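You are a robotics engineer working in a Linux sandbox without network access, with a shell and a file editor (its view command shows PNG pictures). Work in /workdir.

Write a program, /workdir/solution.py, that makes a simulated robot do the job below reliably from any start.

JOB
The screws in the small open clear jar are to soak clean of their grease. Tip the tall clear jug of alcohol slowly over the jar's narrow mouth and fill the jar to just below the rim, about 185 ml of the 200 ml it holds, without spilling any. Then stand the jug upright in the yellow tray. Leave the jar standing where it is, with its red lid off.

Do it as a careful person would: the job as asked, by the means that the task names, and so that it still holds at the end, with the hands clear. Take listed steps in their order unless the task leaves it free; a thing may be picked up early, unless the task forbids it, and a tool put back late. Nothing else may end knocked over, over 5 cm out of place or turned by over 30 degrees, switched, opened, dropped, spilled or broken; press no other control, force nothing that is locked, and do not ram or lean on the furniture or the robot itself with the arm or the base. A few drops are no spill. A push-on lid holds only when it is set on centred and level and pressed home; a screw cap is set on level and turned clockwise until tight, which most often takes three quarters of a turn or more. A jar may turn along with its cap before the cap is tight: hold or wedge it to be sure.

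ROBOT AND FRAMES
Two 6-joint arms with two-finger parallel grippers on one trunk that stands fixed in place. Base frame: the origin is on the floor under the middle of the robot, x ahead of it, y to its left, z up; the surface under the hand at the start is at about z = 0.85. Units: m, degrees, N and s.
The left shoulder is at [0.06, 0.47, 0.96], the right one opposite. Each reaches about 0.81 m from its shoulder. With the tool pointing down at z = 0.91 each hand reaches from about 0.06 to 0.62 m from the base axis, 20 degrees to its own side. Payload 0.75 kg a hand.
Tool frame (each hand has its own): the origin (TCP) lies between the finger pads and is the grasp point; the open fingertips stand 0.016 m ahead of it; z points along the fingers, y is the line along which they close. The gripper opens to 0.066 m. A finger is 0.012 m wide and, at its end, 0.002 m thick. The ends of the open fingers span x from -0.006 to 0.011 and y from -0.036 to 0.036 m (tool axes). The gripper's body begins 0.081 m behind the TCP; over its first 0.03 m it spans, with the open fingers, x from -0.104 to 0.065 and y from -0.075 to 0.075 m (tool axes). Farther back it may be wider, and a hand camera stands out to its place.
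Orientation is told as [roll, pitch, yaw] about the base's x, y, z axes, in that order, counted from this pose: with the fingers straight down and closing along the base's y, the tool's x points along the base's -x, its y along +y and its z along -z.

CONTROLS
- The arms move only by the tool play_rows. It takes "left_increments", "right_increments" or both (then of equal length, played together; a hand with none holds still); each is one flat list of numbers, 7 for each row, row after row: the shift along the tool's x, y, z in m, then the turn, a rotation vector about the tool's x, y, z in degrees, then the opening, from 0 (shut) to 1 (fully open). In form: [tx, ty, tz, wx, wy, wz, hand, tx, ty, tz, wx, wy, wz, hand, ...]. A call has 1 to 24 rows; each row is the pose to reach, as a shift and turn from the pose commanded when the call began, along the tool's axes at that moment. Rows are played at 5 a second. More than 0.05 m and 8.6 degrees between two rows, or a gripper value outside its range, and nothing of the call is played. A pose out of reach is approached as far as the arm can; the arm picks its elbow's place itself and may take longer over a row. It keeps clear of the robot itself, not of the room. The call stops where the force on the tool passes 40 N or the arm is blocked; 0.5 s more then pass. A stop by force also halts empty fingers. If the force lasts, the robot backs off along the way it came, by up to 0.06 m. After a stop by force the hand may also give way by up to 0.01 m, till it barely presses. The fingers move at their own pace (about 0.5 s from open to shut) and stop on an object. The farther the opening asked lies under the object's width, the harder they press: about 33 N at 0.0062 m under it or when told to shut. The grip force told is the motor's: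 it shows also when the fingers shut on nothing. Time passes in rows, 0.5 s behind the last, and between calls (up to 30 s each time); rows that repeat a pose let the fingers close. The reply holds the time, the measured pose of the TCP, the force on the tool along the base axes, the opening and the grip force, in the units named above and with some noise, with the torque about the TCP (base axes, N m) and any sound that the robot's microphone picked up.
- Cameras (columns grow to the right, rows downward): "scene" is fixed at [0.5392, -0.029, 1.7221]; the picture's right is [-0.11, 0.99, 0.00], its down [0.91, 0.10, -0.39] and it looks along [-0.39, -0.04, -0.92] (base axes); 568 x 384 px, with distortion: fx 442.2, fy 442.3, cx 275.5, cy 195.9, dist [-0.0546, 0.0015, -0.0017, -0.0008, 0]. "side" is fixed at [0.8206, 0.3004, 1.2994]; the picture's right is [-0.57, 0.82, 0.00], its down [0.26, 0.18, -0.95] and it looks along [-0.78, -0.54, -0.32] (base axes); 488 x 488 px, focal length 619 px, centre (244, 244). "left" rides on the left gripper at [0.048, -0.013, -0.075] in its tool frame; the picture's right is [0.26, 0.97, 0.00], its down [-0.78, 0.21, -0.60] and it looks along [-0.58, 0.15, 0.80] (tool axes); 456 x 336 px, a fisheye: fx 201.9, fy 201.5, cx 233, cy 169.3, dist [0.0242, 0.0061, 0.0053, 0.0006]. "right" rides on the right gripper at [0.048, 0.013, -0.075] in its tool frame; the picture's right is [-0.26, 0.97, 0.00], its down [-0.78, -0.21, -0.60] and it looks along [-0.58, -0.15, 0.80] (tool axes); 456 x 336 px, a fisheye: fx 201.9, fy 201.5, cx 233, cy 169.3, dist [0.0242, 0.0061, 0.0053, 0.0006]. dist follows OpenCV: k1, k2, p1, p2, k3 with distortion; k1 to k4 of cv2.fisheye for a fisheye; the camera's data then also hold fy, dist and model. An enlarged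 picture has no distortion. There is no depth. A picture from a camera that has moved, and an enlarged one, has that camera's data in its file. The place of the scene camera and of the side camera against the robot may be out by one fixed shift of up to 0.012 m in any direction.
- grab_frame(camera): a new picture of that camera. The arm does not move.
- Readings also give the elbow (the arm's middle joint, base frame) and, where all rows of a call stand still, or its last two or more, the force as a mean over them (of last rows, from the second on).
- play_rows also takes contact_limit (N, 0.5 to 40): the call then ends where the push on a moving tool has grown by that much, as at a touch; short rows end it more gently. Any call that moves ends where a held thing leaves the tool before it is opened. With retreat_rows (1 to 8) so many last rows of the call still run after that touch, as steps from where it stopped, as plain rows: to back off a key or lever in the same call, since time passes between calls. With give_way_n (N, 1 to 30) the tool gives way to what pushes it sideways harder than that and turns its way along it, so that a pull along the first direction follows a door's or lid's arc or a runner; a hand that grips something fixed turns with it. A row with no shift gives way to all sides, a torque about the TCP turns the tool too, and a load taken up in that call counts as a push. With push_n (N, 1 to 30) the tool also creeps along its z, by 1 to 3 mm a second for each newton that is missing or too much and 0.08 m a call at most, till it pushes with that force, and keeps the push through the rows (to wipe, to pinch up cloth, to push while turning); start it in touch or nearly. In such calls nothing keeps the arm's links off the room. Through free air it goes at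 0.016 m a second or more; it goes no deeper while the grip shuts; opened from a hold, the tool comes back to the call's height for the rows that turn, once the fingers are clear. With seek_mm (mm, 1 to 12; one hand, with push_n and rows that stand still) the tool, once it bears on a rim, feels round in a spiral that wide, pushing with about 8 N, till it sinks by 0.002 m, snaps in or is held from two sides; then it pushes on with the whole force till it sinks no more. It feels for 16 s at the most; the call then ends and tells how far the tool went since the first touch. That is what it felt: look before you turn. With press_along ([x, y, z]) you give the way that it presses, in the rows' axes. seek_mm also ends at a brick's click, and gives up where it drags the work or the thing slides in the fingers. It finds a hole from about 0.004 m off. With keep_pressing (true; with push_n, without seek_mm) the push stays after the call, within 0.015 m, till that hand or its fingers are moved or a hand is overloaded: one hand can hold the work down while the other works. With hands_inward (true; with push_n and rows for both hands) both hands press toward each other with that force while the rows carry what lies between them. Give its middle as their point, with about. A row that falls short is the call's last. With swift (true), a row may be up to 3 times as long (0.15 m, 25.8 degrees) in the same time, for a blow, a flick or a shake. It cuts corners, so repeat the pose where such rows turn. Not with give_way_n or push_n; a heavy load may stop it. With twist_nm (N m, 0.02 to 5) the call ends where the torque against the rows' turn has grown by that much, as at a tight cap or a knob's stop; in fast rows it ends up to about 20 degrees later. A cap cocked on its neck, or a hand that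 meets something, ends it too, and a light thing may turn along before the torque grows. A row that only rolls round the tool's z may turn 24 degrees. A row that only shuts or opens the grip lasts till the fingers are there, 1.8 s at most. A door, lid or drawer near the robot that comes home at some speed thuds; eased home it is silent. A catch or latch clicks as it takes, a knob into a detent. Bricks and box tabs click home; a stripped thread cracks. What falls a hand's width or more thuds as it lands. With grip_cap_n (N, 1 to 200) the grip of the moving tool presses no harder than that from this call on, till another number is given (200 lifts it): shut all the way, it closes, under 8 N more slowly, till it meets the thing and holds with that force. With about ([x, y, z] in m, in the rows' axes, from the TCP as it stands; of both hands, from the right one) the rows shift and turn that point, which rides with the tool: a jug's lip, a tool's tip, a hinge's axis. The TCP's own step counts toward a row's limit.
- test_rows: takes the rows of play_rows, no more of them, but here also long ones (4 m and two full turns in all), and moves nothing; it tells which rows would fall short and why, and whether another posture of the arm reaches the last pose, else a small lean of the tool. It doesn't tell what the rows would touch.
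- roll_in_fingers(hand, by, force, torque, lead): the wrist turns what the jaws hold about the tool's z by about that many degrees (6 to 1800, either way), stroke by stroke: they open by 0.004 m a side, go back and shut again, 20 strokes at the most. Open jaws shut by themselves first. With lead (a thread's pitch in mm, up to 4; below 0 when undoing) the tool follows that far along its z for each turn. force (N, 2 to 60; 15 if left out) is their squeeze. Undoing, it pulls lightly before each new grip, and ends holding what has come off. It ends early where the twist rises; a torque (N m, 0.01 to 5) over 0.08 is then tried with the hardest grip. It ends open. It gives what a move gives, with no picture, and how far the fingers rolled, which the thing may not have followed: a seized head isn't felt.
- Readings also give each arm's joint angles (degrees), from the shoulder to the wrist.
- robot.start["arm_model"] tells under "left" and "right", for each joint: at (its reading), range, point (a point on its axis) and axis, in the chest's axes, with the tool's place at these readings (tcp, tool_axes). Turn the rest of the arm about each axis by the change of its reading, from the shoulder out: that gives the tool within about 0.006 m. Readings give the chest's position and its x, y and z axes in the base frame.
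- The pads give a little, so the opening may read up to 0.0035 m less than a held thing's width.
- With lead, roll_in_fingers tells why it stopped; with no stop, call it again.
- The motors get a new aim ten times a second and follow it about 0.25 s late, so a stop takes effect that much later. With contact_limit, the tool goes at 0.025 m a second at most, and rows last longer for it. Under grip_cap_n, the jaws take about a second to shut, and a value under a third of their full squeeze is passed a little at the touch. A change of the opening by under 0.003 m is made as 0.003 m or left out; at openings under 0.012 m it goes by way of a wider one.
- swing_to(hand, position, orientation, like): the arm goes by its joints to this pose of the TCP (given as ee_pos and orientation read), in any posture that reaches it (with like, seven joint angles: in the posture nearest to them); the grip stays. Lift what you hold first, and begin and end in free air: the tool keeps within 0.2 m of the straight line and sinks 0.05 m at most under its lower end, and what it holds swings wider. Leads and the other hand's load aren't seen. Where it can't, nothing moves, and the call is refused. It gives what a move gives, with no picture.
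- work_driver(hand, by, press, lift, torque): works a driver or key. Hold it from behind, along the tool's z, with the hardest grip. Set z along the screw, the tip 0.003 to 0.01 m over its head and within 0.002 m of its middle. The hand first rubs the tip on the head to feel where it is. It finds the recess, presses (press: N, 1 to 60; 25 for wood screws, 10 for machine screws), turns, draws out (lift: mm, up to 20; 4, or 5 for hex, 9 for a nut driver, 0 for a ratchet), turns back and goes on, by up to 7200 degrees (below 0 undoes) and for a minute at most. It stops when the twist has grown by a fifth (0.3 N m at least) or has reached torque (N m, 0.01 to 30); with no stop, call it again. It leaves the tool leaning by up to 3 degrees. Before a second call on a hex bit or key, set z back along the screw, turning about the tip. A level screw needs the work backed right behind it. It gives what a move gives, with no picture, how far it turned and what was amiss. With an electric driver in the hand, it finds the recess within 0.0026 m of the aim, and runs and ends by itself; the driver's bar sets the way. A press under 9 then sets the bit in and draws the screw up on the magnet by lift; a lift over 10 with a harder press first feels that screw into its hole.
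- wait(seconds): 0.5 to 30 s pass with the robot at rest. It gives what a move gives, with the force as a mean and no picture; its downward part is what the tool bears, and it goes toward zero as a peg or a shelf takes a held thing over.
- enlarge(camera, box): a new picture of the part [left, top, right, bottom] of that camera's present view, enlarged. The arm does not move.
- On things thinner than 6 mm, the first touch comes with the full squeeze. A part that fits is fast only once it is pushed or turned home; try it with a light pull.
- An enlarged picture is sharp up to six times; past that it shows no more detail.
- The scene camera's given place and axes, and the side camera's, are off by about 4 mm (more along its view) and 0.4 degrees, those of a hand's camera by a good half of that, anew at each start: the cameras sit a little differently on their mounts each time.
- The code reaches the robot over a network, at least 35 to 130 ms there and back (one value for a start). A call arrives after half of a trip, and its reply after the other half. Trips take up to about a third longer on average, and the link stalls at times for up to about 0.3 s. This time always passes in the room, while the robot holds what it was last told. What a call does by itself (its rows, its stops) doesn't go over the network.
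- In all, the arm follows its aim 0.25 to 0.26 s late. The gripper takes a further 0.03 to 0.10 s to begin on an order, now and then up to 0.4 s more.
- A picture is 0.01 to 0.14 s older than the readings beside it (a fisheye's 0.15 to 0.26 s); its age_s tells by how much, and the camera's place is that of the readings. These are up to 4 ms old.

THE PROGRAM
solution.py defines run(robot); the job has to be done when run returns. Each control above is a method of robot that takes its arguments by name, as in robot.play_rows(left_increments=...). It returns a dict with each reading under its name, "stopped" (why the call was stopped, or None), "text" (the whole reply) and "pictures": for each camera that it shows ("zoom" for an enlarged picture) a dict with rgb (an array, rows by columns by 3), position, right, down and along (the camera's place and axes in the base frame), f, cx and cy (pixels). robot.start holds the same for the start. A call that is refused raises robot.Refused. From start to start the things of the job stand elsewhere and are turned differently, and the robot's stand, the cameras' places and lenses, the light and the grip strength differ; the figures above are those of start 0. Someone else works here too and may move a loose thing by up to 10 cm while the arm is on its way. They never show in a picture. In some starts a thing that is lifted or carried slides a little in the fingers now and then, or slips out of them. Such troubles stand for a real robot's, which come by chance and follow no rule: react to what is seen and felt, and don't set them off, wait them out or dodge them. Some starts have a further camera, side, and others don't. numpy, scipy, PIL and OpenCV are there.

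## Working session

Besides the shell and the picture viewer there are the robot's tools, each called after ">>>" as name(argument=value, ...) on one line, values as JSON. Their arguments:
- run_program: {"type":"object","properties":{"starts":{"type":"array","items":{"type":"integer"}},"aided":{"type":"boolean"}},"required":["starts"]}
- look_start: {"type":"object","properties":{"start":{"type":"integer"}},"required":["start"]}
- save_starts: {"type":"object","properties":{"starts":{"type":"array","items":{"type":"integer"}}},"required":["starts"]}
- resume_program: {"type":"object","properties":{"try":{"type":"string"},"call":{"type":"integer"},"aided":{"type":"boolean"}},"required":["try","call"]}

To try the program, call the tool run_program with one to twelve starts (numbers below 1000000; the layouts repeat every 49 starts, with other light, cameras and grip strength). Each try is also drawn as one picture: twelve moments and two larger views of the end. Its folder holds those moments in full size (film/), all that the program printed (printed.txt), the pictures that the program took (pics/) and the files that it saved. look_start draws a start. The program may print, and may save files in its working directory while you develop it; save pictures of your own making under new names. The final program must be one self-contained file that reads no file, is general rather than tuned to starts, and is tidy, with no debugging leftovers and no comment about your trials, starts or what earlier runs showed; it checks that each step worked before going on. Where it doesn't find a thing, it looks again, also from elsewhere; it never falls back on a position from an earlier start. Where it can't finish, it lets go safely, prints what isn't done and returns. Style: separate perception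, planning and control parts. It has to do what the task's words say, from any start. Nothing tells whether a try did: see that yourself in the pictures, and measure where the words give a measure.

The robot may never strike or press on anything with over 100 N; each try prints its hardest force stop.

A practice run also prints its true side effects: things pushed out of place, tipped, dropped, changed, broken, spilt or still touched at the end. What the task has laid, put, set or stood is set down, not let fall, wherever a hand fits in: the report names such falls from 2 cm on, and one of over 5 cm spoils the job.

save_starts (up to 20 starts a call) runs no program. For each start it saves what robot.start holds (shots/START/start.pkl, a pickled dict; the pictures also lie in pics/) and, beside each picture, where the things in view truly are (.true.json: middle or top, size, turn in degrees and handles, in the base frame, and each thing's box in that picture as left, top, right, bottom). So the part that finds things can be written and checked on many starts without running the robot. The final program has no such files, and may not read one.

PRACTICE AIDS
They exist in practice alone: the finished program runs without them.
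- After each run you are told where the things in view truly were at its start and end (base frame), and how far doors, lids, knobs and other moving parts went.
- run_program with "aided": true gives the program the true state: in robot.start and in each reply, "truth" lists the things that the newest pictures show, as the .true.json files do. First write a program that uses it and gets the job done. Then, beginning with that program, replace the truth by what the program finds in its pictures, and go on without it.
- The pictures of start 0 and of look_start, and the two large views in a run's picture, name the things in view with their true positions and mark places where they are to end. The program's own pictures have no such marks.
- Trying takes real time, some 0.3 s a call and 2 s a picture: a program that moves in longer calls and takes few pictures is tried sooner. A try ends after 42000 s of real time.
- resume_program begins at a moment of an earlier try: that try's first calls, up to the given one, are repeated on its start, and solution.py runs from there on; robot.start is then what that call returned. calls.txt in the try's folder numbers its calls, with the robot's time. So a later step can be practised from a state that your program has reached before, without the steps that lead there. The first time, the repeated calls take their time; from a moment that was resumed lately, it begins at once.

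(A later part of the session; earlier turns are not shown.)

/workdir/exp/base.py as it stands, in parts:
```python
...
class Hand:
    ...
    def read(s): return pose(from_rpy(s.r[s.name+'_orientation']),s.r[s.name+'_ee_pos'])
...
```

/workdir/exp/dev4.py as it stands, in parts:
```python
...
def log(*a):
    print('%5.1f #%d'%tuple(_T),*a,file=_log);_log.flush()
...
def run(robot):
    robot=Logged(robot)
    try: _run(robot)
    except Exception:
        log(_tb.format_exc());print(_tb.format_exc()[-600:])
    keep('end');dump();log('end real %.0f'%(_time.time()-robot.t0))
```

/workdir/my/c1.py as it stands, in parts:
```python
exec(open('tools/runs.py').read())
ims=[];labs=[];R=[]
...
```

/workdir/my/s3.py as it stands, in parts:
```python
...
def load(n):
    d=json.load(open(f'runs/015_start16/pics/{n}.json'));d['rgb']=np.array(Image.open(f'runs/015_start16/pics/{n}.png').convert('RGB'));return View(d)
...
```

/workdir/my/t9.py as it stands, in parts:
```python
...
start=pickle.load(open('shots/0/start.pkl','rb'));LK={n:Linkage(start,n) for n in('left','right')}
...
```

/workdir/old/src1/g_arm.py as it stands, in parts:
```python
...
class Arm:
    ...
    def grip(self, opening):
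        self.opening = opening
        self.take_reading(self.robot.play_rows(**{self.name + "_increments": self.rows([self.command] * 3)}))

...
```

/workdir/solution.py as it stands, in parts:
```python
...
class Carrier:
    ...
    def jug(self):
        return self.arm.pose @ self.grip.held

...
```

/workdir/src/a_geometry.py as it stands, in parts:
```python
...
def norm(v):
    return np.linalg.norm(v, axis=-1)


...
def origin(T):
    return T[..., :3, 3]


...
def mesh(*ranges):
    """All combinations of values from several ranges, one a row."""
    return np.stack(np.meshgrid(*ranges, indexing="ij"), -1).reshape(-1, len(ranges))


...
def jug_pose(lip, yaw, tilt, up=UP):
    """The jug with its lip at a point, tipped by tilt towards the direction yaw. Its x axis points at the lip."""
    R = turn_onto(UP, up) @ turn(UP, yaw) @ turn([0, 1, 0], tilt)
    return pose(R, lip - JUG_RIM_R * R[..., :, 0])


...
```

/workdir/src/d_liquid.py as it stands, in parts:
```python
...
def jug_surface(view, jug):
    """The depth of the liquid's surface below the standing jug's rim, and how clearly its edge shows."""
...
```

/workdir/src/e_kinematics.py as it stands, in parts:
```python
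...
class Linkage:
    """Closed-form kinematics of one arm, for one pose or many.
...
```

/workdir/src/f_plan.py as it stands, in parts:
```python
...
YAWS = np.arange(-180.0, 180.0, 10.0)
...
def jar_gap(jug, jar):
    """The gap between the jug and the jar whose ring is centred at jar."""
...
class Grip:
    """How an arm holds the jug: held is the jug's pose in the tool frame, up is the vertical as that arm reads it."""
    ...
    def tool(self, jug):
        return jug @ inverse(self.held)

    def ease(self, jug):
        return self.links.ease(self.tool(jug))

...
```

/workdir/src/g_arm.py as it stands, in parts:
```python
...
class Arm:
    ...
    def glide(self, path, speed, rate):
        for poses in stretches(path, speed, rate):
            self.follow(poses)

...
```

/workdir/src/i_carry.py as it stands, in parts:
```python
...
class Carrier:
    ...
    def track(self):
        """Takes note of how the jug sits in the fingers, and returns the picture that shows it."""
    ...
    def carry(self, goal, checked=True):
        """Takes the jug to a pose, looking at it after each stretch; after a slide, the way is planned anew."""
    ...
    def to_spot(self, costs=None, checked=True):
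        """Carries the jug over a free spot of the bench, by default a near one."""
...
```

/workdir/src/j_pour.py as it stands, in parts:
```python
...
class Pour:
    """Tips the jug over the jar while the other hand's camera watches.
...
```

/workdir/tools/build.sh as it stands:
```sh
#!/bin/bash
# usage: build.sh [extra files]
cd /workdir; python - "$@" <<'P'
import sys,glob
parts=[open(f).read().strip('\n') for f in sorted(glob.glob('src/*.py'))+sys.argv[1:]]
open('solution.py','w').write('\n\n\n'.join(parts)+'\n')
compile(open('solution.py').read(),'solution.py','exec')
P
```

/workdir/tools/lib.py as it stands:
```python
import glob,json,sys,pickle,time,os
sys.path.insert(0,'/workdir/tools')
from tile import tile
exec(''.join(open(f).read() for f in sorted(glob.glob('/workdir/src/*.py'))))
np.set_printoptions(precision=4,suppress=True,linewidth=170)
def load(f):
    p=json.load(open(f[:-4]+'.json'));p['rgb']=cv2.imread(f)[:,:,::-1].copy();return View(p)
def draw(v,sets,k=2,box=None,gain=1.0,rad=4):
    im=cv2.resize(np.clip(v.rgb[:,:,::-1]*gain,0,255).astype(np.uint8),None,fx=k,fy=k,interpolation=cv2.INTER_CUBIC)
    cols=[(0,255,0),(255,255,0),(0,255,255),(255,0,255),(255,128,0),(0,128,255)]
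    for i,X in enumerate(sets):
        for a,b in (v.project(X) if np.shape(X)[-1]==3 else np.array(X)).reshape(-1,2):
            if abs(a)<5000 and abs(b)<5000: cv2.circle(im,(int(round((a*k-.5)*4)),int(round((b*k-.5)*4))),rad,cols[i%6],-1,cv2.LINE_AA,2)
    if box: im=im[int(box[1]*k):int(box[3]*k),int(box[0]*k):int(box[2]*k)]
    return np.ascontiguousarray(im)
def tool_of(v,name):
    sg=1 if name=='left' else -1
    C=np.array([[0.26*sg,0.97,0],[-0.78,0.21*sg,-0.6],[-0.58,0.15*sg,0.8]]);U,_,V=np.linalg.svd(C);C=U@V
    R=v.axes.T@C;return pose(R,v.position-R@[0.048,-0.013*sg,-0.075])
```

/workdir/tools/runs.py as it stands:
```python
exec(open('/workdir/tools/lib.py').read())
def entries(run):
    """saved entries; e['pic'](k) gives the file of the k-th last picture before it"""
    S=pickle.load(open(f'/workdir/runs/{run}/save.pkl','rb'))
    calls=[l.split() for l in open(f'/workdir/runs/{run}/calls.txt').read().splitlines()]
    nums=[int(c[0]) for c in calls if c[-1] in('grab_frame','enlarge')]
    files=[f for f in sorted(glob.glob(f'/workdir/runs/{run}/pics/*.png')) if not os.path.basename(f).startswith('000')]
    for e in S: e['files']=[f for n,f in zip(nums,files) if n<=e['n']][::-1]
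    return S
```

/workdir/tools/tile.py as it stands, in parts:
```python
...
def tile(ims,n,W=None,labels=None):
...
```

View /workdir/my/a.png

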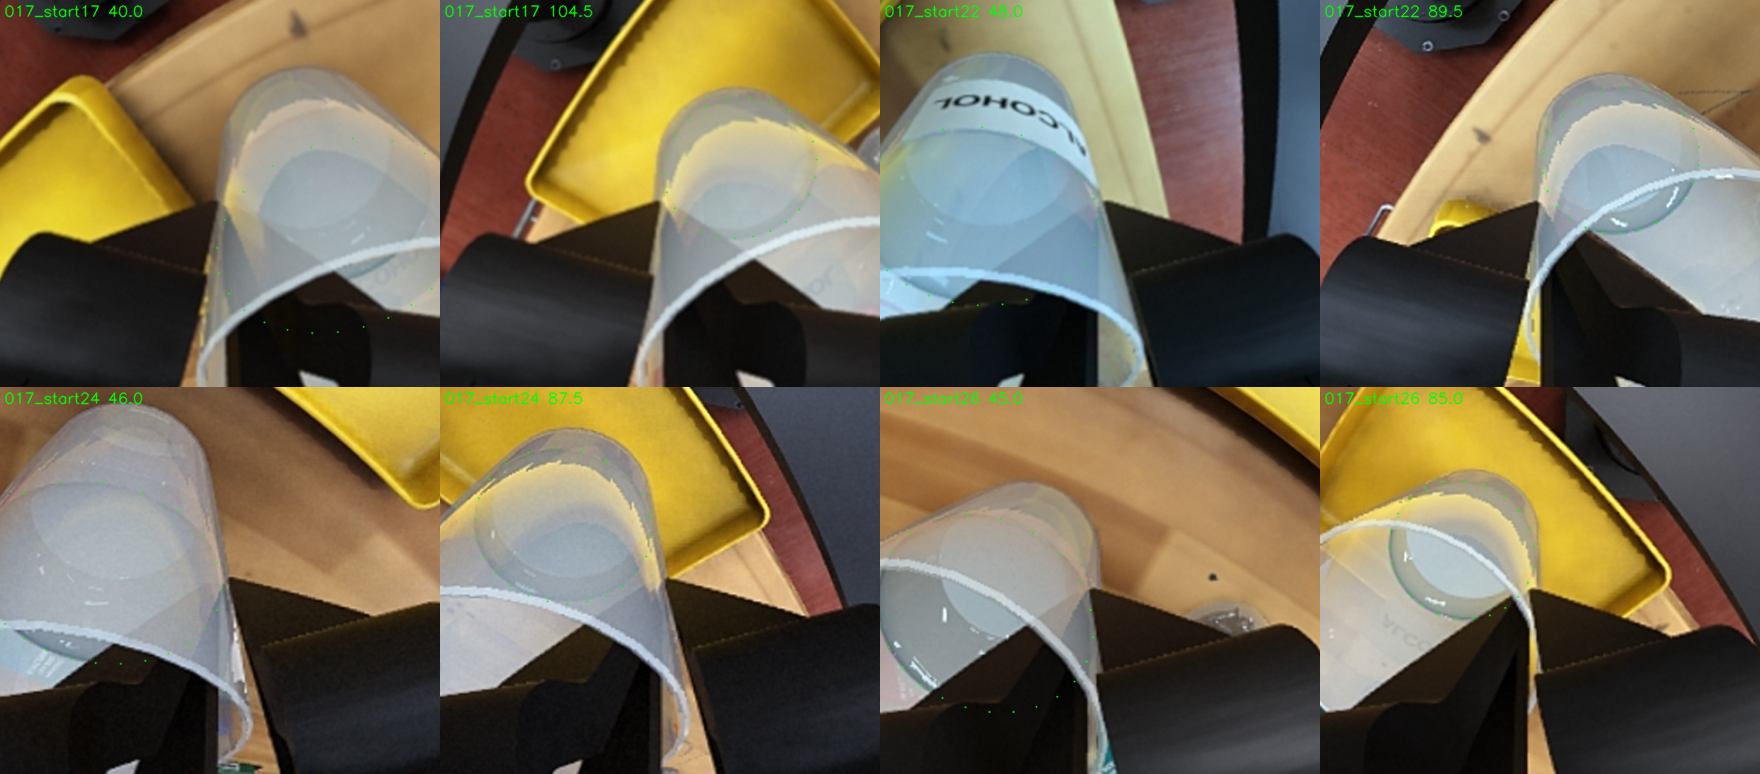

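```bash
cd /workdir; cat > exp/x18.py <<'P'
AIM_AHEAD=[0.005,0.0] if START in (6,28,24,35,37) else [0.009,0.002]
log('style',AIM_AHEAD)
DUMP_ALL,DUMP_REST={26},{29,6}
class Finished(Exception): pass
def dump_plan(grip,jar):
    tilts=np.linspace(28,108,17);best=(-99,)
    for lip in mesh(np.arange(.32,.52,.04),np.arange(-.45,.46,.05),[1.0]):
        if norm((lip-jar)[:2])<0.2: continue
        for yaw in YAWS[::2]:
            jugs=jug_pose(np.tile(lip,(17,1)),yaw,tilts,grip.up)
            e=grip.ease(jugs).min()
            if e>best[0] and jar_gap(jugs,jar).min()>0.08: best=(e,jugs)
    return best
def dump_jug(c):
    c.to_spot();c.arm.robot.wait(seconds=3)
    for _ in range(2): jug_surface(c.track(),c.jug())
    e,jugs=dump_plan(c.grip,c.bench.jar);log('dump ease',e,origin(jugs[0]))
    c.carry(jugs[0],checked=False)
    c.arm.glide(c.grip.tool(jugs),0.08,14.0);c.arm.robot.wait(seconds=3);c.track()
    raise Finished()
_prun=Pour.run
def _run2(p):
    if START not in DUMP_ALL: _prun(p)
    if START in DUMP_ALL|DUMP_REST: dump_jug(p.carrier)
Pour.run=_run2
P
tools/build.sh exp/dev4.py exp/x18.py; cat > my/t11.py <<'P'
exec(open('tools/runs.py').read())
s=open('exp/x18.py').read();exec(s[s.index('def dump_plan'):s.index('def dump_jug')])
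for run in('017_start26','017_start29','017_start6'):
    m=[e for e in entries(run) if e['kind']=='measure'][-1];st=pickle.load(open(f'shots/{run[9:]}/start.pkl','rb'))
    g=Grip(Linkage(st,'right'),m['held'],m['up']);t=time.time();e,j=dump_plan(g,m['jar']);print(e,origin(j[0]),m['jar'],time.time()-t)
P
python my/t11.py; cat my/t9.py | head -30
```

```text
34.8682092876024 [ 0.4982 -0.3182  1.0205] [ 0.4606 -0.1096  0.917 ] 0.27493977546691895
28.98257249479262 [ 0.4867 -0.2631  1.019 ] [0.458  0.0317 0.917 ] 0.2738785743713379
35.28384823950414 [ 0.4997 -0.3195  1.0211] [ 0.4398 -0.1248  0.917 ] 0.2705419063568115
exec(open('tools/lib.py').read())
class Fake:
    """clutter from the truth"""
    def __init__(s,T):
        s.B=[(np.array(t['centre']),np.array(t['size'][:2])/2,t['yaw']) for t in T if t['name'] not in('alcohol jug','screw jar') and 0.85<t['centre'][2]<0.9]
    def room(s,p):
        d=np.minimum(p[...,0]-0.22,1.0)
        for c,h,y in s.B:
            q=np.abs((p-c)@turn(UP,y))[...,:2]-h;d=np.minimum(d,norm(np.maximum(q,0)))
        return d
def bench_of(s):
    T={}
    for g in glob.glob(f'shots/{s}/pics/*.true.json'):
        for t in json.load(open(g))['things']:
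            if 'centre' in t and 'size' in t and 'yaw' in t: T[(t['name'],tuple(t['centre']))]=t
    L=list(T.values());N={t['name']:t for t in L}
    jug=np.array(N['alcohol jug']['centre'])+[0,0,.06];jar=np.array(N['screw jar']['centre']);jar[2]=.917;tr=N['kitting tray']
    return Bench(jug,jar,pose(turn(UP,tr['yaw']),np.array(tr['centre'])+[0,0,.015]),Fake(L),None)
start=pickle.load(open('shots/0/start.pkl','rb'));LK={n:Linkage(start,n) for n in('left','right')}
def desc(g,w):
    if w is None: return 'X'
    j=w@g.held;f=apply(j,-JUG_HEIGHT*UP)
    return '[%d %d]'%(norm(np.diff(f,axis=0)).sum()*100,(f[:,2].max()-.85)*100)
def elb(g,J): return int(np.degrees(g.links.joints(g.tool(J))[...,2]).min())
if __name__=='__main__':
  for s in map(int,sys.argv[1:]):
    b=bench_of(s);filled=False;out=[];t0=time.time()
    hov=lambda j: shifted(j,-b.headroom(j)*UP)
    for k in range(6):
        leg=plan_leg(list(LK.values()),b,52,filled,Counter())
```

```bash
cd /workdir; ls; ls src exp runs | head -100; cat exp/x18.py
```

```text
exp
my
old
pics
runs
shots
solution.py
src
start0
tools
exp:
base.py
dev.py
dev2.py
dev3.py
dev4.py
e1.py
e2.py
e3.py
e4.py
e5.py
e6.py
sweep1.py
x18.py

runs:
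003_start6
004_start0
005_start0
006_start0
006_start49
007_start15
007_start19
007_start27
007_start31
007_start6
007_start9
008_start0
008_start2
008_start3
008_start4
009_start0
009_start12
009_start2
009_start20
009_start25
009_start3
009_start4
009_start9
010_start102
010_start151
010_start200
010_start249
010_start298
010_start347
010_start396
010_start4
010_start445
010_start494
010_start53
010_start543
011_start0
011_start1
011_start102
011_start12
011_start2
011_start20
011_start21
011_start25
011_start3
011_start4
011_start494
011_start9
012_start0
012_start1
012_start14
012_start2
012_start20
012_start21
012_start24
012_start25
012_start27
012_start38
012_start4
012_start7
013_start24
014_start24
015_start1
015_start11
015_start14
015_start16
015_start21
015_start24
015_start25
015_start28
015_start30
015_start37
015_start38
015_start5
016_start10
016_start13
016_start17
016_start18
016_start22
016_start23
016_start26
016_start29
016_start32
016_start33
016_start34
AIM_AHEAD=[0.005,0.0] if START in (6,28,24,35,37) else [0.009,0.002]
log('style',AIM_AHEAD)
DUMP_ALL,DUMP_REST={26},{29,6}
class Finished(Exception): pass
def dump_plan(grip,jar):
    tilts=np.linspace(28,108,17);best=(-99,)
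    for lip in mesh(np.arange(.32,.52,.04),np.arange(-.45,.46,.05),[1.0]):
        if norm((lip-jar)[:2])<0.2: continue
        for yaw in YAWS[::2]:
            jugs=jug_pose(np.tile(lip,(17,1)),yaw,tilts,grip.up)
            e=grip.ease(jugs).min()
            if e>best[0] and jar_gap(jugs,jar).min()>0.08: best=(e,jugs)
    return best
def dump_jug(c):
    c.to_spot();c.arm.robot.wait(seconds=3)
    for _ in range(2): jug_surface(c.track(),c.jug())
    e,jugs=dump_plan(c.grip,c.bench.jar);log('dump ease',e,origin(jugs[0]))
    c.carry(jugs[0],checked=False)
    c.arm.glide(c.grip.tool(jugs),0.08,14.0);c.arm.robot.wait(seconds=3);c.track()
    raise Finished()
_prun=Pour.run
def _run2(p):
    if START not in DUMP_ALL: _prun(p)
    if START in DUMP_ALL|DUMP_REST: dump_jug(p.carrier)
Pour.run=_run2
```

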